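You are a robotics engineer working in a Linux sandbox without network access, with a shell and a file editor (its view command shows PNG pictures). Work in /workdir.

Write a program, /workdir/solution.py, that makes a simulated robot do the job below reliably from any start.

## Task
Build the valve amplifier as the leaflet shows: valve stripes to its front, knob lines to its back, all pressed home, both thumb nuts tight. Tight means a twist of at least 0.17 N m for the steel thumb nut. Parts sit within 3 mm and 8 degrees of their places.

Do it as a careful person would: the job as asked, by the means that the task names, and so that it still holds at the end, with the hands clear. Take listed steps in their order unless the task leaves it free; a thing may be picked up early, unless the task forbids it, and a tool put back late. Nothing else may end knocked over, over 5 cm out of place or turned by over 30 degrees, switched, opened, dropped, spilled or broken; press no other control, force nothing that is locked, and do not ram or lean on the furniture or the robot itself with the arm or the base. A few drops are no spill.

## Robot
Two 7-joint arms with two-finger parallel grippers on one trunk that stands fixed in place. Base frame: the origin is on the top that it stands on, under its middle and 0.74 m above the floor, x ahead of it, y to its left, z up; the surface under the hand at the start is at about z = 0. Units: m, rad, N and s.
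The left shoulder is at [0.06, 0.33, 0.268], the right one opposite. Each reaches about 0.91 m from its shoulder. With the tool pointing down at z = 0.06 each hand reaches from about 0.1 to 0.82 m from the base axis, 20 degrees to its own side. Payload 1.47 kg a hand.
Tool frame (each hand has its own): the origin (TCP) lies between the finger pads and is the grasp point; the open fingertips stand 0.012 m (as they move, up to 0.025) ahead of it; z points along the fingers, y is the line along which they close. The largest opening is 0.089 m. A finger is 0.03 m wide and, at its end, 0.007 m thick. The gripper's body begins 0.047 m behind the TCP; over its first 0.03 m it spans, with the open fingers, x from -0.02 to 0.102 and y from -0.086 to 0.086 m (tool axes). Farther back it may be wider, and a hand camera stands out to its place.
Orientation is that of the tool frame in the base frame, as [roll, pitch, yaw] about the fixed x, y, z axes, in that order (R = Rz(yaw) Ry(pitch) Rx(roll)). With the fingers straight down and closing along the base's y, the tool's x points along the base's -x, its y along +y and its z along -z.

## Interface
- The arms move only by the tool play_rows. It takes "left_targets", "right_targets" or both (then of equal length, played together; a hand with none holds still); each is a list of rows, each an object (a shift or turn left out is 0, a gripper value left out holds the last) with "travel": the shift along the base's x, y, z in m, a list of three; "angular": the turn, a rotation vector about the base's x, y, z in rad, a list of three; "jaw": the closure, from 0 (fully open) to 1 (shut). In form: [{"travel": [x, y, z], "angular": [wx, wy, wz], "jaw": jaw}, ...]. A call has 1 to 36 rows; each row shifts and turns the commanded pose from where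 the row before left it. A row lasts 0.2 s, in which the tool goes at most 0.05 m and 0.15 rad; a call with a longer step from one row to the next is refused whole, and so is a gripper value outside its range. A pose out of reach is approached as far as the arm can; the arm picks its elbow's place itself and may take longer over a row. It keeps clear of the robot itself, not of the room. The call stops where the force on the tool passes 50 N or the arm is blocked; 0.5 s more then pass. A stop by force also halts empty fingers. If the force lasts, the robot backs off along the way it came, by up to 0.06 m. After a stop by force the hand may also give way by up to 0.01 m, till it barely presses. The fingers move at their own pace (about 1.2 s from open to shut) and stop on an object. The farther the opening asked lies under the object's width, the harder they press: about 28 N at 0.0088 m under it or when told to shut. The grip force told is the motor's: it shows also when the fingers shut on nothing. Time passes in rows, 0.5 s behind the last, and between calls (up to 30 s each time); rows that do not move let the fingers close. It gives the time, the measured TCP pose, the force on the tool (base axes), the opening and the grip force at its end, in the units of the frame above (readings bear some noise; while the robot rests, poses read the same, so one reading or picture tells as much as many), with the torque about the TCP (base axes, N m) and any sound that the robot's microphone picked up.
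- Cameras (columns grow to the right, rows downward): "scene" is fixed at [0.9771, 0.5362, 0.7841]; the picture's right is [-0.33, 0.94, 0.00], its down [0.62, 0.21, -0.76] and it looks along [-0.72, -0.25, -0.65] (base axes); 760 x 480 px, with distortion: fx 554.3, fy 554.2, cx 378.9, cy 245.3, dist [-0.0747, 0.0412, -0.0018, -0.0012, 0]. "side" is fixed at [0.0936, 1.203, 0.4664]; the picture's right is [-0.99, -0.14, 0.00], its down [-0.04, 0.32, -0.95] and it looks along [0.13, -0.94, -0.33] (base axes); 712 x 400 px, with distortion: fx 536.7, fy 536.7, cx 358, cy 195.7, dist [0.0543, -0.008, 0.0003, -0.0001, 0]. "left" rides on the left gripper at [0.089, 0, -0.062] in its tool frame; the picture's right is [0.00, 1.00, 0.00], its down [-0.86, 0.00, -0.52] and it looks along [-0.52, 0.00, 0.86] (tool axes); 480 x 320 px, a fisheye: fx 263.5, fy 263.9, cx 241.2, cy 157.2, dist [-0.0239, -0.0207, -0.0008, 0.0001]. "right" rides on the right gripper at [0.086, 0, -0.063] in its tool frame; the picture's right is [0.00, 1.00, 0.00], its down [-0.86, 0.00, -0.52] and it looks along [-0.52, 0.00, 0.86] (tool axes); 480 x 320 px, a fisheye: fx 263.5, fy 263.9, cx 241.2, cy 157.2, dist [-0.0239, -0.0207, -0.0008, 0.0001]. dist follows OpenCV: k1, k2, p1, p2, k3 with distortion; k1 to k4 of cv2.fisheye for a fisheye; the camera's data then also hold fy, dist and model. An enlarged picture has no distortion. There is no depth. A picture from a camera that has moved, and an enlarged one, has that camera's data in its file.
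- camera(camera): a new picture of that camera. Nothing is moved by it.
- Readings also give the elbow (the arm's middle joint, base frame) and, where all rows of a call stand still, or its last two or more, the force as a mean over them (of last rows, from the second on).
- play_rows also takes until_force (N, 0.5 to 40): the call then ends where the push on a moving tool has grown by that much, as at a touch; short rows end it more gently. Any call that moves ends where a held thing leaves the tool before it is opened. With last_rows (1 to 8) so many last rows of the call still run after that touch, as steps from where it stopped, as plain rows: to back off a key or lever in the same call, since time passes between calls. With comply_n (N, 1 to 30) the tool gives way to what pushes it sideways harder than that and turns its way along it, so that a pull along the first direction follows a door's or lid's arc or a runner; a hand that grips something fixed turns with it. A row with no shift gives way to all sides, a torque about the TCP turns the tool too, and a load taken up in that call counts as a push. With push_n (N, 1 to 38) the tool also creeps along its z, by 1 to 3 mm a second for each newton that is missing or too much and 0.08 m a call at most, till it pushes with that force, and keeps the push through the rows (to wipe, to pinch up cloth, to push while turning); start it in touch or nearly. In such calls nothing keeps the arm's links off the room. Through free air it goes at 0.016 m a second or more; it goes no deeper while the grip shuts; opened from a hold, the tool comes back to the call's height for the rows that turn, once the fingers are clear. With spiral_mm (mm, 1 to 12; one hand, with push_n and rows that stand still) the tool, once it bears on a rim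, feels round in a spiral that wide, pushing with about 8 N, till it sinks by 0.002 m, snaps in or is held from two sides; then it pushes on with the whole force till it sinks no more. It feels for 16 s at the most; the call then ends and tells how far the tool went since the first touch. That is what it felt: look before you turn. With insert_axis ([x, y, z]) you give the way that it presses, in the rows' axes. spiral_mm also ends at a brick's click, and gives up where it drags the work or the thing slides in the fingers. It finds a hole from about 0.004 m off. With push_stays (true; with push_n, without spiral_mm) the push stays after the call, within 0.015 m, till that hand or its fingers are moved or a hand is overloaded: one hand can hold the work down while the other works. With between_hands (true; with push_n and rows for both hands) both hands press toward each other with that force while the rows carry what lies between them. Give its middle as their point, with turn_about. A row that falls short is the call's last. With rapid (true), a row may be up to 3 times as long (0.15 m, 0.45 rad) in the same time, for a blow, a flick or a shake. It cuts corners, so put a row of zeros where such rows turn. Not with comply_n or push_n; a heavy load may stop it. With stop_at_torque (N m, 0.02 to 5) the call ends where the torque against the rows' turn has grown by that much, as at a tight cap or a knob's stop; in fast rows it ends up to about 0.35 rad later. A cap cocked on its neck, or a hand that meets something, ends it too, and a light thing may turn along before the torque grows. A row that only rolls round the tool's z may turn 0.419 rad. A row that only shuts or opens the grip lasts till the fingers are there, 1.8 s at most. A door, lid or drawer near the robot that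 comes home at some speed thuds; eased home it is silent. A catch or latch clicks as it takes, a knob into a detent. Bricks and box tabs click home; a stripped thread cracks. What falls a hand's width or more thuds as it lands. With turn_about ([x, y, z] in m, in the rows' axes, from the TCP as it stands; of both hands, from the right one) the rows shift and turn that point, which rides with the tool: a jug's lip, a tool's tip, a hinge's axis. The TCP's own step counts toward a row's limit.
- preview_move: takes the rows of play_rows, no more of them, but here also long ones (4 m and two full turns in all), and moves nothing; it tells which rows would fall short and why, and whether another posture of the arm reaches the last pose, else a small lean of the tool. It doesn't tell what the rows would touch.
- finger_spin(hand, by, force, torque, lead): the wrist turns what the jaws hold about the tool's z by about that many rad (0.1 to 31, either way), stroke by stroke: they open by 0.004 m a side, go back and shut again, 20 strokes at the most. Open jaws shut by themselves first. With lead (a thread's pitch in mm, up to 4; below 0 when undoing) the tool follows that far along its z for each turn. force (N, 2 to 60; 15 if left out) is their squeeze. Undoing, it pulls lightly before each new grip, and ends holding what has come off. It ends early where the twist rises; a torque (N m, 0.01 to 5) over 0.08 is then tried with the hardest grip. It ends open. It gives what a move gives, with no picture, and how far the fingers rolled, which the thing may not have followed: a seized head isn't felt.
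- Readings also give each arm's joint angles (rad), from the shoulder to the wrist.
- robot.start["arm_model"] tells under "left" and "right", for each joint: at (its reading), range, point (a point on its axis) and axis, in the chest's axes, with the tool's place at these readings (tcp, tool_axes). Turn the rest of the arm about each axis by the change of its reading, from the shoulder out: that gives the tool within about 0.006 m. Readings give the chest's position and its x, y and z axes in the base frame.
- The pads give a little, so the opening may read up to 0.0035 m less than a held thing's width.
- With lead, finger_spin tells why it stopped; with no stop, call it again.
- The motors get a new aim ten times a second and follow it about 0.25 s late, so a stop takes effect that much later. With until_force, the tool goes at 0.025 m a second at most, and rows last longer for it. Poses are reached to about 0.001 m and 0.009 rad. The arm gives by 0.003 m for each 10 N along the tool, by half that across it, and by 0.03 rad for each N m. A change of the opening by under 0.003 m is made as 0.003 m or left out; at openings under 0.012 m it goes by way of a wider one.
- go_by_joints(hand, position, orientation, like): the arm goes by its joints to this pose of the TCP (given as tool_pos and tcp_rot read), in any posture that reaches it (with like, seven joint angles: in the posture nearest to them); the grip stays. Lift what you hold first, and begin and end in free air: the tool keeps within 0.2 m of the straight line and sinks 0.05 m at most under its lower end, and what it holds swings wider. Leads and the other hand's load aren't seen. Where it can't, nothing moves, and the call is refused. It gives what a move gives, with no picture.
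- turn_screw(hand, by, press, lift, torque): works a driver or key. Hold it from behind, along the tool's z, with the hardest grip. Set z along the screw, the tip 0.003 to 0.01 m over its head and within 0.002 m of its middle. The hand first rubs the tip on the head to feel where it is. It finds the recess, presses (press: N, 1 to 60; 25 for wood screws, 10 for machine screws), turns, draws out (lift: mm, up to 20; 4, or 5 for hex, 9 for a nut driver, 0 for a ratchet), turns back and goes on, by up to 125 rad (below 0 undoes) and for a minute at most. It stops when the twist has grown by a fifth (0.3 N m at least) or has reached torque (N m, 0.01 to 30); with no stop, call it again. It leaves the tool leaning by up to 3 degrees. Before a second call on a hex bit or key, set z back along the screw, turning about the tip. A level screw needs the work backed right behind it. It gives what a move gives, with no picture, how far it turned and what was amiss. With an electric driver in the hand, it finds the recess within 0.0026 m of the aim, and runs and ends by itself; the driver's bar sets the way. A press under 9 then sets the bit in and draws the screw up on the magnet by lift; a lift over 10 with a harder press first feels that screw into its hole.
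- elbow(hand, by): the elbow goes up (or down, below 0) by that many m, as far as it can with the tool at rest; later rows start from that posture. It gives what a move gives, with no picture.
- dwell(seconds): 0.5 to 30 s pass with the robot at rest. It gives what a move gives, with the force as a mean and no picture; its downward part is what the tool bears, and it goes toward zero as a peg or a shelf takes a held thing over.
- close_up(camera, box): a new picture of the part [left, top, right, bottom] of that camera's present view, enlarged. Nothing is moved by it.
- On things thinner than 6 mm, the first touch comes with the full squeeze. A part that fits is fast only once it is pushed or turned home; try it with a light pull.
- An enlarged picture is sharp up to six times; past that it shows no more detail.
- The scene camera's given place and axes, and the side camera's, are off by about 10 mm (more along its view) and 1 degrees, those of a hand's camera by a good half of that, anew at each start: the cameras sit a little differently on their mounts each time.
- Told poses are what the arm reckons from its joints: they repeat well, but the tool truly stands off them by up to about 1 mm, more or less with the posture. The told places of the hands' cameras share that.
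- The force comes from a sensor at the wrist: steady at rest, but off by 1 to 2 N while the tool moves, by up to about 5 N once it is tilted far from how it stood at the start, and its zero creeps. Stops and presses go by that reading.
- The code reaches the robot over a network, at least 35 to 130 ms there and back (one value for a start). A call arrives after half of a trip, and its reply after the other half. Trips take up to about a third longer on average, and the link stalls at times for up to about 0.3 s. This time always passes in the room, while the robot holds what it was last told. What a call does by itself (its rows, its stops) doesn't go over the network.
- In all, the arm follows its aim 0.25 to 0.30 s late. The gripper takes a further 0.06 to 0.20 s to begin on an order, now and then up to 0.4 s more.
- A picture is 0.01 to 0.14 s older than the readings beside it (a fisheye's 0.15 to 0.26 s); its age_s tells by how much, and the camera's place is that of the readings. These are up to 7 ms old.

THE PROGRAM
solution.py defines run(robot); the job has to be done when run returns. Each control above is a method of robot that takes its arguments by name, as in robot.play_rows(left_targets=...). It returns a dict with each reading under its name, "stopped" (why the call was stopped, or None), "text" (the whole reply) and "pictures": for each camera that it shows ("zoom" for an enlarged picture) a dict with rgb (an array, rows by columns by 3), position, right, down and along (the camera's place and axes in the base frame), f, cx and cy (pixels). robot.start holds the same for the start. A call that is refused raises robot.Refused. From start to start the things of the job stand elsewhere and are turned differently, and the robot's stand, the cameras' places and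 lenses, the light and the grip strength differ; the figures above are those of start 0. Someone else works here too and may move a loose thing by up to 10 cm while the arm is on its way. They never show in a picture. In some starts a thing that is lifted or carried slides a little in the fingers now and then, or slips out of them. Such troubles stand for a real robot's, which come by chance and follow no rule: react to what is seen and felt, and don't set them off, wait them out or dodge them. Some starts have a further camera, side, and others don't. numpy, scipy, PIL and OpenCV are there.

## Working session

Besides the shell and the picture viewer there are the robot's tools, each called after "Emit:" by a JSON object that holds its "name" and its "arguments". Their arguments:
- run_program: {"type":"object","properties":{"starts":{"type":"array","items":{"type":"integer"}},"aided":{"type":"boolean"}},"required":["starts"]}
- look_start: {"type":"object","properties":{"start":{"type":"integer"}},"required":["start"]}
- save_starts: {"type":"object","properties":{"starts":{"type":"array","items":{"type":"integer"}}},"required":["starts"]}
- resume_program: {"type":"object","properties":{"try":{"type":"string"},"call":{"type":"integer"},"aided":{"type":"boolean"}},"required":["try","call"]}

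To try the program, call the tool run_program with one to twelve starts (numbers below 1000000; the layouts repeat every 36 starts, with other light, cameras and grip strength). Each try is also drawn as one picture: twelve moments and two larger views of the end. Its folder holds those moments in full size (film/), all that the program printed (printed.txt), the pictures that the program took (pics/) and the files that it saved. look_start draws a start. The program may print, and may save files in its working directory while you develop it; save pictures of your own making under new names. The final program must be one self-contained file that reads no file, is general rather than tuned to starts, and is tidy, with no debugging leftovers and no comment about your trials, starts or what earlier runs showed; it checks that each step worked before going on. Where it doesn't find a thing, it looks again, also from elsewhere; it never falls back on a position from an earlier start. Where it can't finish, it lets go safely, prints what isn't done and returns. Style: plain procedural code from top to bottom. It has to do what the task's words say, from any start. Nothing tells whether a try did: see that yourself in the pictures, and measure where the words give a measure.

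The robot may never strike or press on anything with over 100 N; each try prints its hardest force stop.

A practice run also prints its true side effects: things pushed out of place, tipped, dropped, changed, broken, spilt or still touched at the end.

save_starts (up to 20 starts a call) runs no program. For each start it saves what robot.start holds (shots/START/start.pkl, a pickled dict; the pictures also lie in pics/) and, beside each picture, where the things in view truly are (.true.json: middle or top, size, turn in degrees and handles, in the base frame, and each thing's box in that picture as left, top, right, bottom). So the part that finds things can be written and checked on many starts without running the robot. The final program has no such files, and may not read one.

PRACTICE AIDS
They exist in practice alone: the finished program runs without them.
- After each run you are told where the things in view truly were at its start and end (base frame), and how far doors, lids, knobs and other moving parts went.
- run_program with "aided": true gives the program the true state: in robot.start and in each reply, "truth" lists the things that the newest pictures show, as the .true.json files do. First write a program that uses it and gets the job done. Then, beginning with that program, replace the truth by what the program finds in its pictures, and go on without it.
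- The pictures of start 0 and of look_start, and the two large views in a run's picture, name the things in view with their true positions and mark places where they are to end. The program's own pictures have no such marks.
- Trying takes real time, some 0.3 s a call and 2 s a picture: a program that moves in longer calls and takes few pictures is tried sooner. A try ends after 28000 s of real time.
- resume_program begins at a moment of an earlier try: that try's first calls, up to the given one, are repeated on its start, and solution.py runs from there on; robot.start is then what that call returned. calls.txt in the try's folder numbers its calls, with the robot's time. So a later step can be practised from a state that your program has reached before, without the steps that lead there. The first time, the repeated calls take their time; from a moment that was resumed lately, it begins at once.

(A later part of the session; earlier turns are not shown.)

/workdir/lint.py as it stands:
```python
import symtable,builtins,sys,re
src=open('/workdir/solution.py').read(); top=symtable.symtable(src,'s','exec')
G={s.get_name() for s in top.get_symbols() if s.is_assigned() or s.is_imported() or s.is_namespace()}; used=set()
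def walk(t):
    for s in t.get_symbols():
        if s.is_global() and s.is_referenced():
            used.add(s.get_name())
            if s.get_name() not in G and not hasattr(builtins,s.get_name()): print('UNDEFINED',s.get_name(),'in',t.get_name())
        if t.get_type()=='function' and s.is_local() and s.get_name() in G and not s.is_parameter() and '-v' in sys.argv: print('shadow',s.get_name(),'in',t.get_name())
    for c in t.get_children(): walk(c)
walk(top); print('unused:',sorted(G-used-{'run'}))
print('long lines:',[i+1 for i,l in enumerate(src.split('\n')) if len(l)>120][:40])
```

Emit:
{"name": "run_program", "arguments": {"starts": [328,329,330,331,332,333,334,335,336,337,338,339]}}

```text
start 328: the program ran to its end; ended at 1091 s after 412 calls; force stops 0; side effects: none; picture: runs/041_start328/film.png
truly, at the start (base frame, m): amplifier chassis middle [0.281, 0.214, 0.085], turned -95.0 degrees; valve shield middle [0.387, 0.568, 0.042], turned 88.0 degrees; valve shield middle [0.507, 0.511, 0.019], turned -93.0 degrees; valve guard middle [0.315, -0.169, 0.031], turned 0.0 degrees; short valve middle [0.209, 0.45, 0.047], turned -65.0 degrees; short valve middle [0.285, 0.54, 0.047], turned -120.0 degrees; tall valve middle [0.21, 0.54, 0.055], turned -80.0 degrees; tall valve middle [0.355, 0.495, 0.055], turned -105.0 degrees; fat valve middle [0.284, 0.45, 0.058], turned -55.0 degrees; cream knob middle [0.216, -0.033, 0.018], turned -60.0 degrees; cream knob middle [0.215, -0.093, 0.018], turned -110.0 degrees; cream knob middle [0.296, -0.033, 0.018], turned -130.0 degrees; red lamp cap middle [0.295, -0.093, 0.018], turned -90.0 degrees; steel thumb nut middle [0.401, -0.019, 0.018], turned -126.0 degrees;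 steel thumb nut middle [0.399, -0.103, 0.018], turned 4.0 degrees; amplifier leaflet middle [0.596, 0.178, 0.133], turned -92.0 degrees
truly, at the end (base frame, m): amplifier chassis middle [0.281, 0.214, 0.085], turned -95.0 degrees; valve shield middle [0.291, 0.319, 0.085], turned 48.0 degrees; valve shield middle [0.286, 0.265, 0.085], turned 101.0 degrees; valve guard middle [0.281, 0.213, 0.161], turned 85.0 degrees; short valve middle [0.291, 0.318, 0.09], turned -95.0 degrees; short valve middle [0.286, 0.266, 0.09], turned -95.0 degrees; tall valve middle [0.276, 0.163, 0.098], turned -96.0 degrees; tall valve middle [0.281, 0.214, 0.098], turned -96.0 degrees; fat valve middle [0.272, 0.111, 0.101], turned -95.0 degrees; cream knob middle [0.224, 0.272, 0.064], turned -95.0 degrees; cream knob middle [0.219, 0.219, 0.064], turned -95.0 degrees; cream knob middle [0.229, 0.325, 0.064], turned -96.0 degrees; red lamp cap middle [0.212, 0.142, 0.064], turned -79.0 degrees; steel thumb nut middle [0.294, 0.359, 0.166], turned -101.0 degrees; steel thumb nut middle [0.268, 0.07, 0.166], turned -16.0 degrees; yellow synth plug middle [0.27, 0.726, 0.007], turned -90.0 degrees
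The amplifier is built.

start 329: the program ran to its end; ended at 1090 s after 420 calls; force stops 0; side effects: none; picture: runs/041_start329/film.png
truly, at the start (base frame, m): amplifier chassis middle [0.331, -0.06, 0.085], turned -80.0 degrees; valve shield middle [0.458, 0.129, 0.02], turned -175.0 degrees; valve shield middle [0.602, 0.374, 0.033], turned 12.0 degrees; valve guard middle [0.367, -0.414, 0.031], turned 1.0 degrees; short valve middle [0.261, 0.22, 0.047], turned -64.0 degrees; short valve middle [0.334, 0.312, 0.047], turned -119.0 degrees; tall valve middle [0.259, 0.31, 0.055], turned -79.0 degrees; tall valve middle [0.405, 0.268, 0.055], turned -104.0 degrees; fat valve middle [0.336, 0.222, 0.058], turned -54.0 degrees; cream knob middle [0.278, -0.293, 0.018], turned -64.0 degrees; cream knob middle [0.283, -0.344, 0.018], turned -156.0 degrees; cream knob middle [0.345, -0.28, 0.018], turned -129.0 degrees; red lamp cap middle [0.346, -0.34, 0.018], turned -89.0 degrees; steel thumb nut middle [0.465, -0.277, 0.018], turned -89.0 degrees; steel thumb nut middle [0.466, -0.337, 0.018], turned -89.0 degrees; amplifier leaflet middle [0.635, -0.026, 0.133], turned -90.0 degrees
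truly, at the end (base frame, m): amplifier chassis middle [0.331, -0.06, 0.085], turned -80.0 degrees; valve shield middle [0.322, -0.009, 0.085], turned 2.0 degrees; valve shield middle [0.314, 0.042, 0.085], turned -37.0 degrees; valve guard middle [0.33, -0.06, 0.161], turned 100.0 degrees; short valve middle [0.313, 0.043, 0.09], turned -81.0 degrees; short valve middle [0.322, -0.009, 0.09], turned -79.0 degrees; tall valve middle [0.339, -0.111, 0.098], turned -80.0 degrees; tall valve middle [0.331, -0.06, 0.098], turned -81.0 degrees; fat valve middle [0.348, -0.163, 0.101], turned -80.0 degrees; cream knob middle [0.261, -0.019, 0.064], turned -80.0 degrees; cream knob middle [0.27, -0.071, 0.064], turned -81.0 degrees; cream knob middle [0.252, 0.033, 0.064], turned -80.0 degrees; red lamp cap middle [0.283, -0.147, 0.064], turned -51.0 degrees; steel thumb nut middle [0.306, 0.083, 0.166], turned -61.0 degrees; steel thumb nut middle [0.355, -0.203, 0.166], turned -91.0 degrees; white synth plug middle [0.32, -0.623, 0.007], turned -90.0 degrees
The amplifier is built.

start 330: the program ran to its end; ended at 1030 s after 390 calls; force stops 0; side effects: none; picture: runs/041_start330/film.png
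truly, at the start (base frame, m): amplifier chassis middle [0.292, 0.198, 0.085], turned -107.0 degrees; valve shield middle [0.348, 0.624, 0.033], turned -177.0 degrees; valve shield middle [0.492, 0.515, 0.033], turned -46.0 degrees; valve guard middle [0.32, -0.165, 0.031], turned 0.0 degrees; short valve middle [0.215, 0.455, 0.047], turned -65.0 degrees; short valve middle [0.29, 0.545, 0.047], turned -120.0 degrees; tall valve middle [0.215, 0.545, 0.055], turned -80.0 degrees; tall valve middle [0.36, 0.5, 0.055], turned -105.0 degrees; fat valve middle [0.29, 0.455, 0.058], turned -55.0 degrees; cream knob middle [0.206, -0.033, 0.018], turned 67.0 degrees; cream knob middle [0.22, -0.09, 0.018], turned -110.0 degrees; cream knob middle [0.3, -0.03, 0.018], turned -130.0 degrees; red lamp cap middle [0.3, -0.09, 0.018], turned -90.0 degrees; steel thumb nut middle [0.42, -0.03, 0.018], turned -90.0 degrees; steel thumb nut middle [0.42, -0.09, 0.018], turned -90.0 degrees; valve board middle [0.32, 0.5, 0.011], turned -90.0 degrees
truly, at the end (base frame, m): amplifier chassis middle [0.292, 0.198, 0.085], turned -107.0 degrees; valve shield middle [0.308, 0.247, 0.085], turned 123.0 degrees; valve shield middle [0.323, 0.297, 0.085], turned -76.0 degrees; valve guard middle [0.293, 0.197, 0.161], turned 72.0 degrees; short valve middle [0.324, 0.297, 0.09], turned -107.0 degrees; short valve middle [0.308, 0.247, 0.09], turned -109.0 degrees; tall valve middle [0.277, 0.148, 0.098], turned -108.0 degrees; tall valve middle [0.292, 0.198, 0.098], turned -108.0 degrees; fat valve middle [0.261, 0.099, 0.101], turned -108.0 degrees; cream knob middle [0.249, 0.266, 0.064], turned -107.0 degrees; cream knob middle [0.233, 0.215, 0.064], turned -107.0 degrees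; cream knob middle [0.265, 0.317, 0.064], turned -107.0 degrees; red lamp cap middle [0.21, 0.142, 0.064], turned -78.0 degrees; steel thumb nut middle [0.336, 0.336, 0.166], turned -63.0 degrees; steel thumb nut middle [0.249, 0.059, 0.166], turned -122.0 degrees; yellow synth plug middle [0.27, 0.726, 0.007], turned -90.0 degrees
The amplifier is built.

start 331: the program ran to its end; ended at 1153 s after 447 calls; force stops 0; side effects: none; picture: runs/041_start331/film.png
truly, at the start (base frame, m): amplifier chassis middle [0.29, 0.19, 0.085], turned -84.0 degrees; valve shield middle [0.517, 0.583, 0.02], turned 86.0 degrees; valve shield middle [0.553, 0.496, 0.033], turned -127.0 degrees; valve guard middle [0.313, -0.162, 0.031], turned 0.0 degrees; short valve middle [0.215, 0.455, 0.047], turned -65.0 degrees; short valve middle [0.29, 0.545, 0.047], turned -120.0 degrees; tall valve middle [0.215, 0.545, 0.055], turned -80.0 degrees; tall valve middle [0.36, 0.5, 0.055], turned -105.0 degrees; fat valve middle [0.29, 0.455, 0.058], turned -55.0 degrees; cream knob middle [0.213, -0.027, 0.018], turned -60.0 degrees; cream knob middle [0.213, -0.087, 0.018], turned -110.0 degrees; cream knob middle [0.293, -0.027, 0.018], turned -130.0 degrees; red lamp cap middle [0.293, -0.087, 0.018], turned -90.0 degrees; steel thumb nut middle [0.413, -0.028, 0.018], turned -90.0 degrees; steel thumb nut middle [0.413, -0.088, 0.018], turned -90.0 degrees; amplifier leaflet middle [0.604, 0.19, 0.133], turned -93.0 degrees
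truly, at the end (base frame, m): amplifier chassis middle [0.29, 0.19, 0.085], turned -84.0 degrees; valve shield middle [0.285, 0.242, 0.085], turned 121.0 degrees; valve shield middle [0.28, 0.295, 0.085], turned -157.0 degrees; valve guard middle [0.29, 0.19, 0.161], turned 96.0 degrees; short valve middle [0.28, 0.294, 0.09], turned -83.0 degrees; short valve middle [0.285, 0.242, 0.09], turned -85.0 degrees; tall valve middle [0.295, 0.139, 0.098], turned -85.0 degrees; tall valve middle [0.29, 0.19, 0.098], turned -84.0 degrees; fat valve middle [0.3, 0.087, 0.101], turned -85.0 degrees; cream knob middle [0.223, 0.236, 0.064], turned -84.0 degrees; cream knob middle [0.229, 0.183, 0.064], turned -83.0 degrees; cream knob middle [0.218, 0.289, 0.064], turned -83.0 degrees; red lamp cap middle [0.236, 0.107, 0.064], turned -69.0 degrees; steel thumb nut middle [0.276, 0.335, 0.166], turned -63.0 degrees; steel thumb nut middle [0.304, 0.046, 0.166], turned -101.0 degrees; yellow synth plug middle [0.27, 0.726, 0.007], turned -90.0 degrees
TONE knob: the knob is not where it was
Setback: the left hand could not go on: out of reach
right thumb nut: the left hand could not go on: stopped in row 10 (left hand): the held thing left the tool; the commanded pose is now the measured one
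The amplifier is built.

start 332: the program ran to its end; ended at 994 s after 381 calls; force stops 0; side effects: none; picture: runs/041_start332/film.png
truly, at the start (base frame, m): amplifier chassis middle [0.257, 0.19, 0.085], turned -92.0 degrees; valve shield middle [0.547, 0.506, 0.033], turned -16.0 degrees; valve shield middle [0.415, 0.268, 0.033], turned -168.0 degrees; valve guard middle [0.313, -0.166, 0.031], turned -1.0 degrees; short valve middle [0.208, 0.47, 0.047], turned -64.0 degrees; short valve middle [0.282, 0.561, 0.047], turned -119.0 degrees; tall valve middle [0.207, 0.56, 0.055], turned -79.0 degrees; tall valve middle [0.352, 0.517, 0.055], turned -104.0 degrees; fat valve middle [0.283, 0.471, 0.058], turned -54.0 degrees; cream knob middle [0.216, -0.029, 0.018], turned -61.0 degrees; cream knob middle [0.215, -0.089, 0.018], turned -111.0 degrees; cream knob middle [0.296, -0.031, 0.018], turned -131.0 degrees; red lamp cap middle [0.295, -0.09, 0.018], turned -91.0 degrees; steel thumb nut middle [0.416, -0.033, 0.018], turned -91.0 degrees; steel thumb nut middle [0.424, -0.08, 0.018], turned -1.0 degrees; amplifier leaflet middle [0.594, 0.206, 0.133], turned -94.0 degrees
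truly, at the end (base frame, m): amplifier chassis middle [0.257, 0.19, 0.085], turned -92.0 degrees; valve shield middle [0.259, 0.24, 0.085], turned -57.0 degrees; valve shield middle [0.26, 0.293, 0.085], turned 142.0 degrees; valve guard middle [0.256, 0.19, 0.161], turned 88.0 degrees; short valve middle [0.26, 0.294, 0.09], turned -91.0 degrees; short valve middle [0.258, 0.242, 0.09], turned -91.0 degrees; tall valve middle [0.255, 0.138, 0.098], turned -92.0 degrees; tall valve middle [0.257, 0.19, 0.098], turned -93.0 degrees; fat valve middle [0.254, 0.086, 0.101], turned -92.0 degrees; cream knob middle [0.198, 0.296, 0.064], turned -91.0 degrees; cream knob middle [0.195, 0.19, 0.064], turned -91.0 degrees; cream knob middle [0.196, 0.243, 0.064], turned -91.0 degrees; red lamp cap middle [0.193, 0.113, 0.064], turned -91.0 degrees; steel thumb nut middle [0.261, 0.335, 0.166], turned -66.0 degrees; steel thumb nut middle [0.253, 0.045, 0.166], turned -35.0 degrees; yellow synth plug middle [0.27, 0.727, 0.007], turned -90.0 degrees
The amplifier is built.

start 333: the program ran to its end; ended at 1015 s after 383 calls; force stops 0; side effects: none; picture: runs/041_start333/film.png
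truly, at the start (base frame, m): amplifier chassis middle [0.304, 0.206, 0.085], turned -90.0 degrees; valve shield middle [0.473, 0.585, 0.042], turned 163.0 degrees; valve shield middle [0.653, 0.512, 0.033], turned -73.0 degrees; valve guard middle [0.37, -0.165, 0.031], turned 0.0 degrees; short valve middle [0.258, 0.457, 0.047], turned -67.0 degrees; short valve middle [0.336, 0.545, 0.047], turned -122.0 degrees; tall valve middle [0.261, 0.547, 0.055], turned -82.0 degrees; tall valve middle [0.405, 0.498, 0.055], turned -107.0 degrees; fat valve middle [0.333, 0.455, 0.058], turned -57.0 degrees; cream knob middle [0.27, -0.03, 0.018], turned -60.0 degrees; cream knob middle [0.27, -0.09, 0.018], turned -110.0 degrees; cream knob middle [0.35, -0.03, 0.018], turned -130.0 degrees; red lamp cap middle [0.35, -0.09, 0.018], turned -90.0 degrees; steel thumb nut middle [0.485, -0.042, 0.018], turned -71.0 degrees; steel thumb nut middle [0.47, -0.09, 0.018], turned -90.0 degrees; red synth plug middle [0.32, 0.68, 0.007], turned -90.0 degrees
truly, at the end (base frame, m): amplifier chassis middle [0.304, 0.206, 0.085], turned -90.0 degrees; valve shield middle [0.302, 0.31, 0.085], turned 123.0 degrees; valve shield middle [0.304, 0.258, 0.085], turned -103.0 degrees; valve guard middle [0.305, 0.207, 0.161], turned 91.0 degrees; short valve middle [0.303, 0.31, 0.09], turned -89.0 degrees; short valve middle [0.304, 0.258, 0.09], turned -89.0 degrees; tall valve middle [0.304, 0.154, 0.098], turned -90.0 degrees; tall valve middle [0.304, 0.206, 0.098], turned -89.0 degrees; fat valve middle [0.305, 0.102, 0.101], turned -90.0 degrees; cream knob middle [0.241, 0.31, 0.064], turned -91.0 degrees; cream knob middle [0.242, 0.204, 0.064], turned -89.0 degrees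; cream knob middle [0.242, 0.257, 0.064], turned -88.0 degrees; red lamp cap middle [0.243, 0.127, 0.064], turned -74.0 degrees; steel thumb nut middle [0.303, 0.351, 0.166], turned -11.0 degrees; steel thumb nut middle [0.305, 0.061, 0.166], turned -107.0 degrees; yellow synth plug middle [0.32, 0.726, 0.007], turned -90.0 degrees
lamp cap: the cap is not where it was
The amplifier is built.

start 334: the program ran to its end; ended at 1148 s after 441 calls; force stops 0; side effects: none; picture: runs/041_start334/film.png
truly, at the start (base frame, m): amplifier chassis middle [0.315, 0.212, 0.085], turned -89.0 degrees; valve shield middle [0.426, 0.357, 0.02], turned 2.0 degrees; valve shield middle [0.434, 0.572, 0.042], turned 49.0 degrees; valve guard middle [0.37, -0.165, 0.031], turned 0.0 degrees; short valve middle [0.265, 0.455, 0.047], turned -65.0 degrees; short valve middle [0.34, 0.545, 0.047], turned -120.0 degrees; tall valve middle [0.265, 0.545, 0.055], turned -80.0 degrees; tall valve middle [0.41, 0.5, 0.055], turned -105.0 degrees; fat valve middle [0.34, 0.455, 0.058], turned -55.0 degrees; cream knob middle [0.27, -0.03, 0.018], turned -60.0 degrees; cream knob middle [0.285, -0.09, 0.018], turned -170.0 degrees; cream knob middle [0.35, -0.03, 0.018], turned -130.0 degrees; red lamp cap middle [0.35, -0.09, 0.018], turned -90.0 degrees; steel thumb nut middle [0.47, -0.03, 0.018], turned -90.0 degrees; steel thumb nut middle [0.47, -0.09, 0.018], turned -90.0 degrees; valve board middle [0.37, 0.5, 0.011], turned -90.0 degrees
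truly, at the end (base frame, m): amplifier chassis middle [0.315, 0.212, 0.085], turned -89.0 degrees; valve shield middle [0.314, 0.264, 0.085], turned -166.0 degrees; valve shield middle [0.313, 0.316, 0.085], turned 10.0 degrees; valve guard middle [0.315, 0.211, 0.161], turned 91.0 degrees; short valve middle [0.312, 0.316, 0.09], turned -89.0 degrees; short valve middle [0.313, 0.264, 0.09], turned -89.0 degrees; tall valve middle [0.316, 0.16, 0.098], turned -90.0 degrees; tall valve middle [0.315, 0.212, 0.098], turned -88.0 degrees; fat valve middle [0.317, 0.108, 0.101], turned -89.0 degrees; cream knob middle [0.251, 0.263, 0.064], turned -89.0 degrees; cream knob middle [0.253, 0.21, 0.064], turned -88.0 degrees; cream knob middle [0.25, 0.316, 0.064], turned -88.0 degrees; red lamp cap middle [0.255, 0.133, 0.064], turned -75.0 degrees; steel thumb nut middle [0.311, 0.357, 0.166], turned -64.0 degrees; steel thumb nut middle [0.318, 0.067, 0.166], turned -107.0 degrees; yellow synth plug middle [0.32, 0.726, 0.007], turned -90.0 degrees
second shield: the shield is not where it was
The amplifier is built.

start 335: the program ran to its end; ended at 1041 s after 392 calls; force stops 0; side effects: none; picture: runs/041_start335/film.png
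truly, at the start (base frame, m): amplifier chassis middle [0.262, 0.217, 0.085], turned -96.0 degrees; valve shield middle [0.625, 0.473, 0.033], turned 176.0 degrees; valve shield middle [0.422, 0.525, 0.042], turned 139.0 degrees; valve guard middle [0.318, -0.158, 0.031], turned 2.0 degrees; short valve middle [0.21, 0.461, 0.047], turned -65.0 degrees; short valve middle [0.286, 0.55, 0.047], turned -120.0 degrees; tall valve middle [0.211, 0.551, 0.055], turned -80.0 degrees; tall valve middle [0.356, 0.505, 0.055], turned -105.0 degrees; fat valve middle [0.285, 0.46, 0.058], turned -55.0 degrees; cream knob middle [0.215, -0.037, 0.018], turned -59.0 degrees; cream knob middle [0.215, -0.087, 0.018], turned -108.0 degrees; cream knob middle [0.293, -0.023, 0.018], turned -128.0 degrees; red lamp cap middle [0.295, -0.083, 0.018], turned -88.0 degrees; steel thumb nut middle [0.413, -0.019, 0.018], turned -88.0 degrees; steel thumb nut middle [0.415, -0.079, 0.018], turned -88.0 degrees; amplifier leaflet middle [0.582, 0.217, 0.133], turned -91.0 degrees
truly, at the end (base frame, m): amplifier chassis middle [0.262, 0.217, 0.085], turned -96.0 degrees; valve shield middle [0.267, 0.269, 0.085], turned 136.0 degrees; valve shield middle [0.272, 0.321, 0.085], turned 80.0 degrees; valve guard middle [0.262, 0.217, 0.161], turned 84.0 degrees; short valve middle [0.272, 0.321, 0.09], turned -94.0 degrees; short valve middle [0.267, 0.269, 0.09], turned -95.0 degrees; tall valve middle [0.257, 0.165, 0.098], turned -97.0 degrees; tall valve middle [0.262, 0.217, 0.098], turned -97.0 degrees; fat valve middle [0.251, 0.114, 0.101], turned -96.0 degrees; cream knob middle [0.205, 0.275, 0.064], turned -96.0 degrees; cream knob middle [0.2, 0.222, 0.064], turned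 -95.0 degrees; cream knob middle [0.211, 0.328, 0.064], turned -95.0 degrees; red lamp cap middle [0.192, 0.146, 0.064], turned -76.0 degrees; steel thumb nut middle [0.276, 0.361, 0.166], turned -59.0 degrees; steel thumb nut middle [0.247, 0.073, 0.166], turned -108.0 degrees; yellow synth plug middle [0.27, 0.726, 0.007], turned -90.0 degrees
second shield: the fingers missed the shield
second shield: the shield is not where it was
The amplifier is built.

start 336: the program ran to its end; ended at 1003 s after 383 calls; force stops 0; side effects: none; picture: runs/041_start336/film.png
truly, at the start (base frame, m): amplifier chassis middle [0.284, 0.18, 0.085], turned -96.0 degrees; valve shield middle [0.515, 0.542, 0.033], turned 157.0 degrees; valve shield middle [0.528, 0.454, 0.033], turned 82.0 degrees; valve guard middle [0.316, -0.174, 0.031], turned 1.0 degrees; short valve middle [0.214, 0.446, 0.047], turned -65.0 degrees; short valve middle [0.289, 0.535, 0.047], turned -120.0 degrees; tall valve middle [0.214, 0.536, 0.055], turned -80.0 degrees; tall valve middle [0.359, 0.489, 0.055], turned -105.0 degrees; fat valve middle [0.289, 0.445, 0.058], turned -55.0 degrees; cream knob middle [0.215, -0.04, 0.018], turned -59.0 degrees; cream knob middle [0.216, -0.1, 0.018], turned -109.0 degrees; cream knob middle [0.295, -0.039, 0.018], turned -129.0 degrees; red lamp cap middle [0.296, -0.099, 0.018], turned -89.0 degrees; steel thumb nut middle [0.415, -0.038, 0.018], turned -89.0 degrees; steel thumb nut middle [0.433, -0.092, 0.018], turned 18.0 degrees; valve board middle [0.319, 0.49, 0.011], turned -90.0 degrees
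truly, at the end (base frame, m): amplifier chassis middle [0.284, 0.18, 0.085], turned -95.0 degrees; valve shield middle [0.289, 0.233, 0.085], turned 107.0 degrees; valve shield middle [0.295, 0.284, 0.085], turned 81.0 degrees; valve guard middle [0.283, 0.179, 0.161], turned 84.0 degrees; short valve middle [0.294, 0.284, 0.09], turned -96.0 degrees; short valve middle [0.289, 0.232, 0.09], turned -95.0 degrees; tall valve middle [0.279, 0.128, 0.098], turned -97.0 degrees; tall valve middle [0.284, 0.18, 0.098], turned -96.0 degrees; fat valve middle [0.274, 0.077, 0.101], turned -93.0 degrees; cream knob middle [0.228, 0.238, 0.064], turned -95.0 degrees; cream knob middle [0.222, 0.185, 0.064], turned -96.0 degrees; cream knob middle [0.233, 0.291, 0.064], turned -96.0 degrees; red lamp cap middle [0.215, 0.108, 0.064], turned -91.0 degrees; steel thumb nut middle [0.298, 0.324, 0.166], turned -72.0 degrees; steel thumb nut middle [0.27, 0.036, 0.166], turned -15.0 degrees; yellow synth plug middle [0.27, 0.727, 0.007], turned -90.0 degrees
The amplifier is built.

start 337: the program ran to its end; ended at 988 s after 370 calls; force stops 0; side effects: none; picture: runs/041_start337/film.png
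truly, at the start (base frame, m): amplifier chassis middle [0.276, 0.207, 0.085], turned -88.0 degrees; valve shield middle [0.601, 0.514, 0.033], turned 91.0 degrees; valve shield middle [0.427, 0.273, 0.033], turned 126.0 degrees; valve guard middle [0.309, -0.167, 0.031], turned -2.0 degrees; short valve middle [0.215, 0.455, 0.047], turned -65.0 degrees; short valve middle [0.29, 0.545, 0.047], turned -120.0 degrees; tall valve middle [0.215, 0.545, 0.055], turned -80.0 degrees; tall valve middle [0.36, 0.5, 0.055], turned -105.0 degrees; fat valve middle [0.29, 0.455, 0.058], turned -55.0 degrees; cream knob middle [0.214, -0.029, 0.018], turned -62.0 degrees; cream knob middle [0.212, -0.089, 0.018], turned -112.0 degrees; cream knob middle [0.294, -0.032, 0.018], turned -132.0 degrees; red lamp cap middle [0.292, -0.091, 0.018], turned -92.0 degrees; steel thumb nut middle [0.428, -0.048, 0.018], turned -154.0 degrees; steel thumb nut middle [0.412, -0.096, 0.018], turned -92.0 degrees; amplifier leaflet middle [0.589, 0.215, 0.133], turned -90.0 degrees
truly, at the end (base frame, m): amplifier chassis middle [0.276, 0.207, 0.085], turned -87.0 degrees; valve shield middle [0.275, 0.259, 0.085], turned 50.0 degrees; valve shield middle [0.271, 0.312, 0.085], turned 76.0 degrees; valve guard middle [0.277, 0.208, 0.161], turned 93.0 degrees; short valve middle [0.271, 0.311, 0.09], turned -87.0 degrees; short valve middle [0.274, 0.259, 0.09], turned -86.0 degrees; tall valve middle [0.278, 0.155, 0.098], turned -88.0 degrees; tall valve middle [0.276, 0.207, 0.098], turned -87.0 degrees; fat valve middle [0.28, 0.103, 0.101], turned -87.0 degrees; cream knob middle [0.212, 0.257, 0.064], turned -87.0 degrees; cream knob middle [0.214, 0.204, 0.064], turned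 -87.0 degrees; cream knob middle [0.209, 0.31, 0.064], turned -88.0 degrees; red lamp cap middle [0.217, 0.127, 0.064], turned -83.0 degrees; steel thumb nut middle [0.269, 0.352, 0.166], turned -97.0 degrees; steel thumb nut middle [0.282, 0.062, 0.166], turned -108.0 degrees; yellow synth plug middle [0.27, 0.726, 0.007], turned -90.0 degrees
The amplifier is built.

start 338: the program ran to its end; ended at 984 s after 380 calls; force stops 0; side effects: none; picture: runs/041_start338/film.png
truly, at the start (base frame, m): amplifier chassis middle [0.286, 0.189, 0.085], turned -94.0 degrees; valve shield middle [0.511, 0.532, 0.033], turned 105.0 degrees; valve shield middle [0.372, 0.592, 0.042], turned -72.0 degrees; valve guard middle [0.32, -0.165, 0.031], turned 0.0 degrees; short valve middle [0.215, 0.455, 0.047], turned -65.0 degrees; short valve middle [0.29, 0.545, 0.047], turned -120.0 degrees; tall valve middle [0.215, 0.545, 0.055], turned -80.0 degrees; tall valve middle [0.36, 0.5, 0.055], turned -105.0 degrees; fat valve middle [0.29, 0.455, 0.058], turned -55.0 degrees; cream knob middle [0.207, -0.037, 0.018], turned -92.0 degrees; cream knob middle [0.22, -0.09, 0.018], turned -110.0 degrees; cream knob middle [0.3, -0.03, 0.018], turned -130.0 degrees; red lamp cap middle [0.3, -0.09, 0.018], turned -90.0 degrees; steel thumb nut middle [0.439, -0.025, 0.018], turned 53.0 degrees; steel thumb nut middle [0.42, -0.09, 0.018], turned -90.0 degrees; amplifier leaflet middle [0.585, 0.19, 0.133], turned -91.0 degrees
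truly, at the end (base frame, m): amplifier chassis middle [0.286, 0.189, 0.085], turned -94.0 degrees; valve shield middle [0.294, 0.292, 0.085], turned 75.0 degrees; valve shield middle [0.29, 0.241, 0.085], turned -132.0 degrees; valve guard middle [0.286, 0.188, 0.161], turned 85.0 degrees; short valve middle [0.294, 0.292, 0.09], turned -95.0 degrees; short valve middle [0.29, 0.241, 0.09], turned -95.0 degrees; tall valve middle [0.282, 0.137, 0.098], turned -95.0 degrees; tall valve middle [0.286, 0.189, 0.098], turned -96.0 degrees; fat valve middle [0.278, 0.085, 0.101], turned -94.0 degrees; cream knob middle [0.232, 0.298, 0.064], turned -94.0 degrees; cream knob middle [0.224, 0.193, 0.064], turned -94.0 degrees; cream knob middle [0.228, 0.245, 0.064], turned -95.0 degrees; red lamp cap middle [0.218, 0.116, 0.064], turned -79.0 degrees; steel thumb nut middle [0.297, 0.333, 0.166], turned 72.0 degrees; steel thumb nut middle [0.275, 0.044, 0.166], turned -110.0 degrees; yellow synth plug middle [0.27, 0.726, 0.007], turned -90.0 degrees
GAIN knob: the knob is not where it was
The amplifier is built.

start 339: the program ran to its end; ended at 1047 s after 402 calls; force stops 0; side effects: none; picture: runs/041_start339/film.png
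truly, at the start (base frame, m): amplifier chassis middle [0.35, -0.036, 0.085], turned -96.0 degrees; valve shield middle [0.49, 0.263, 0.042], turned -99.0 degrees; valve shield middle [0.169, 0.051, 0.033], turned 88.0 degrees; valve guard middle [0.37, -0.415, 0.031], turned 0.0 degrees; short valve middle [0.265, 0.205, 0.047], turned -65.0 degrees; short valve middle [0.34, 0.295, 0.047], turned -120.0 degrees; tall valve middle [0.265, 0.295, 0.055], turned -80.0 degrees; tall valve middle [0.41, 0.25, 0.055], turned -105.0 degrees; fat valve middle [0.34, 0.205, 0.058], turned -55.0 degrees; cream knob middle [0.281, -0.284, 0.018], turned 133.0 degrees; cream knob middle [0.27, -0.34, 0.018], turned -110.0 degrees; cream knob middle [0.35, -0.28, 0.018], turned -130.0 degrees; red lamp cap middle [0.35, -0.34, 0.018], turned -90.0 degrees; steel thumb nut middle [0.47, -0.28, 0.018], turned -90.0 degrees; steel thumb nut middle [0.47, -0.34, 0.018], turned -90.0 degrees; amplifier leaflet middle [0.654, -0.043, 0.133], turned -87.0 degrees
truly, at the end (base frame, m): amplifier chassis middle [0.35, -0.036, 0.085], turned -96.0 degrees; valve shield middle [0.354, 0.016, 0.085], turned -139.0 degrees; valve shield middle [0.361, 0.066, 0.085], turned 117.0 degrees; valve guard middle [0.35, -0.035, 0.161], turned 84.0 degrees; short valve middle [0.361, 0.067, 0.09], turned -95.0 degrees; short valve middle [0.355, 0.015, 0.09], turned -94.0 degrees; tall valve middle [0.344, -0.088, 0.098], turned -96.0 degrees; tall valve middle [0.35, -0.036, 0.098], turned -96.0 degrees; fat valve middle [0.339, -0.14, 0.101], turned -96.0 degrees; cream knob middle [0.294, 0.022, 0.064], turned -96.0 degrees; cream knob middle [0.288, -0.031, 0.064], turned -96.0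 degrees; cream knob middle [0.3, 0.075, 0.064], turned -95.0 degrees; red lamp cap middle [0.28, -0.107, 0.064], turned -41.0 degrees; steel thumb nut middle [0.365, 0.108, 0.166], turned -64.0 degrees; steel thumb nut middle [0.334, -0.18, 0.166], turned -81.0 degrees; white synth plug middle [0.32, -0.623, 0.007], turned -90.0 degrees
VOLUME knob: the knob is not where it was
The amplifier is built.
```

```bash
cd /workdir; cmp solution.py old/final_040.py && cmp solution.py runs/041_start339/solution.py && cmp solution.py runs/040_start316/solution.py && echo "same file as tried"; python -m py_compile solution.py && python lint.py; grep -n "open(\|pickle\|truth" solution.py; for r in runs/040_* runs/041_*; do echo "$r | $(tr '\n' '|' < $r/printed.txt | sed 's/; the commanded pose is now the measured one//g' | cut -c1-260)"; done
```

```text
same file as tried
unused: ['lathe', 'millimetres']
long lines: []
runs/040_start316 | right thumb nut: the left hand could not rise: stopped in row 2 (left hand): the held thing left the tool|The amplifier is built.|
runs/040_start317 | left thumb nut: the fingers missed the nut|The amplifier is built.|
runs/040_start318 | The amplifier is built.|
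runs/040_start319 | GAIN knob: the knob is not where it was|The amplifier is built.|
runs/040_start320 | The amplifier is built.|
runs/040_start321 | The amplifier is built.|
runs/040_start323 | left thumb nut: the left hand could not go on: stopped in row 10 (left hand): the held thing left the tool|The amplifier is built.|
runs/040_start324 | GAIN knob: the knob is not where it was|second shield: the left hand could not go on: stopped in row 5 (left hand): the held thing left the tool|The amplifier is built.|
runs/040_start325 | The amplifier is built.|
runs/040_start326 | GAIN knob: the knob is not where it was|The amplifier is built.|
runs/040_start327 | The amplifier is built.|
runs/040_start341 | The amplifier is built.|
runs/041_start328 | The amplifier is built.|
runs/041_start329 | The amplifier is built.|
runs/041_start330 | The amplifier is built.|
runs/041_start331 | TONE knob: the knob is not where it was|Setback: the left hand could not go on: out of reach|right thumb nut: the left hand could not go on: stopped in row 10 (left hand): the held thing left the tool|The amplifier is built.|
runs/041_start332 | The amplifier is built.|
runs/041_start333 | lamp cap: the cap is not where it was|The amplifier is built.|
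runs/041_start334 | second shield: the shield is not where it was|The amplifier is built.|
runs/041_start335 | second shield: the fingers missed the shield|second shield: the shield is not where it was|The amplifier is built.|
runs/041_start336 | The amplifier is built.|
runs/041_start337 | The amplifier is built.|
runs/041_start338 | GAIN knob: the knob is not where it was|The amplifier is built.|
runs/041_start339 | VOLUME knob: the knob is not where it was|The amplifier is built.|
```

View /workdir/runs/041_start331/film.png

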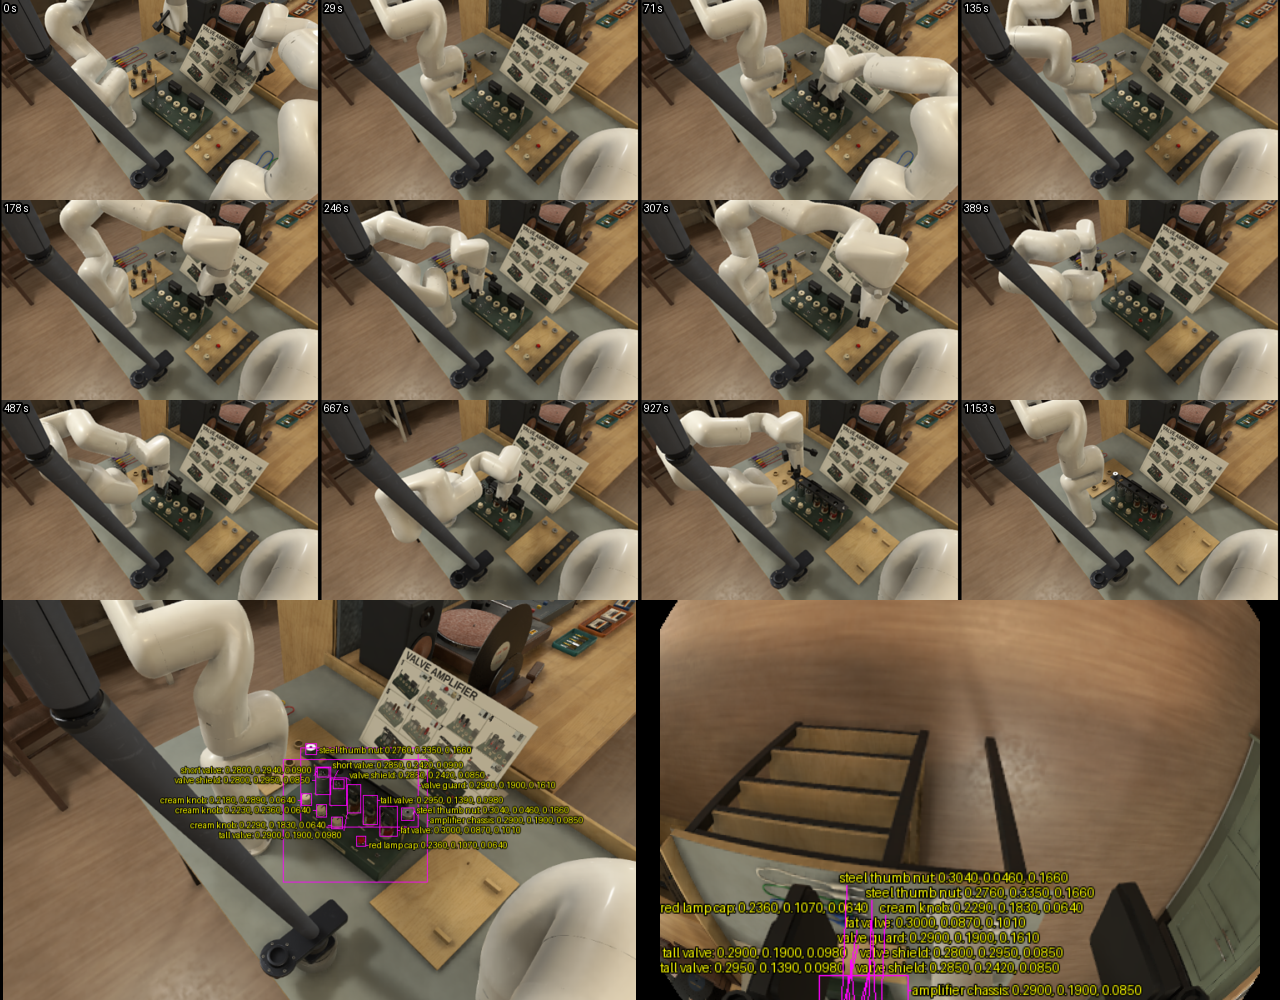

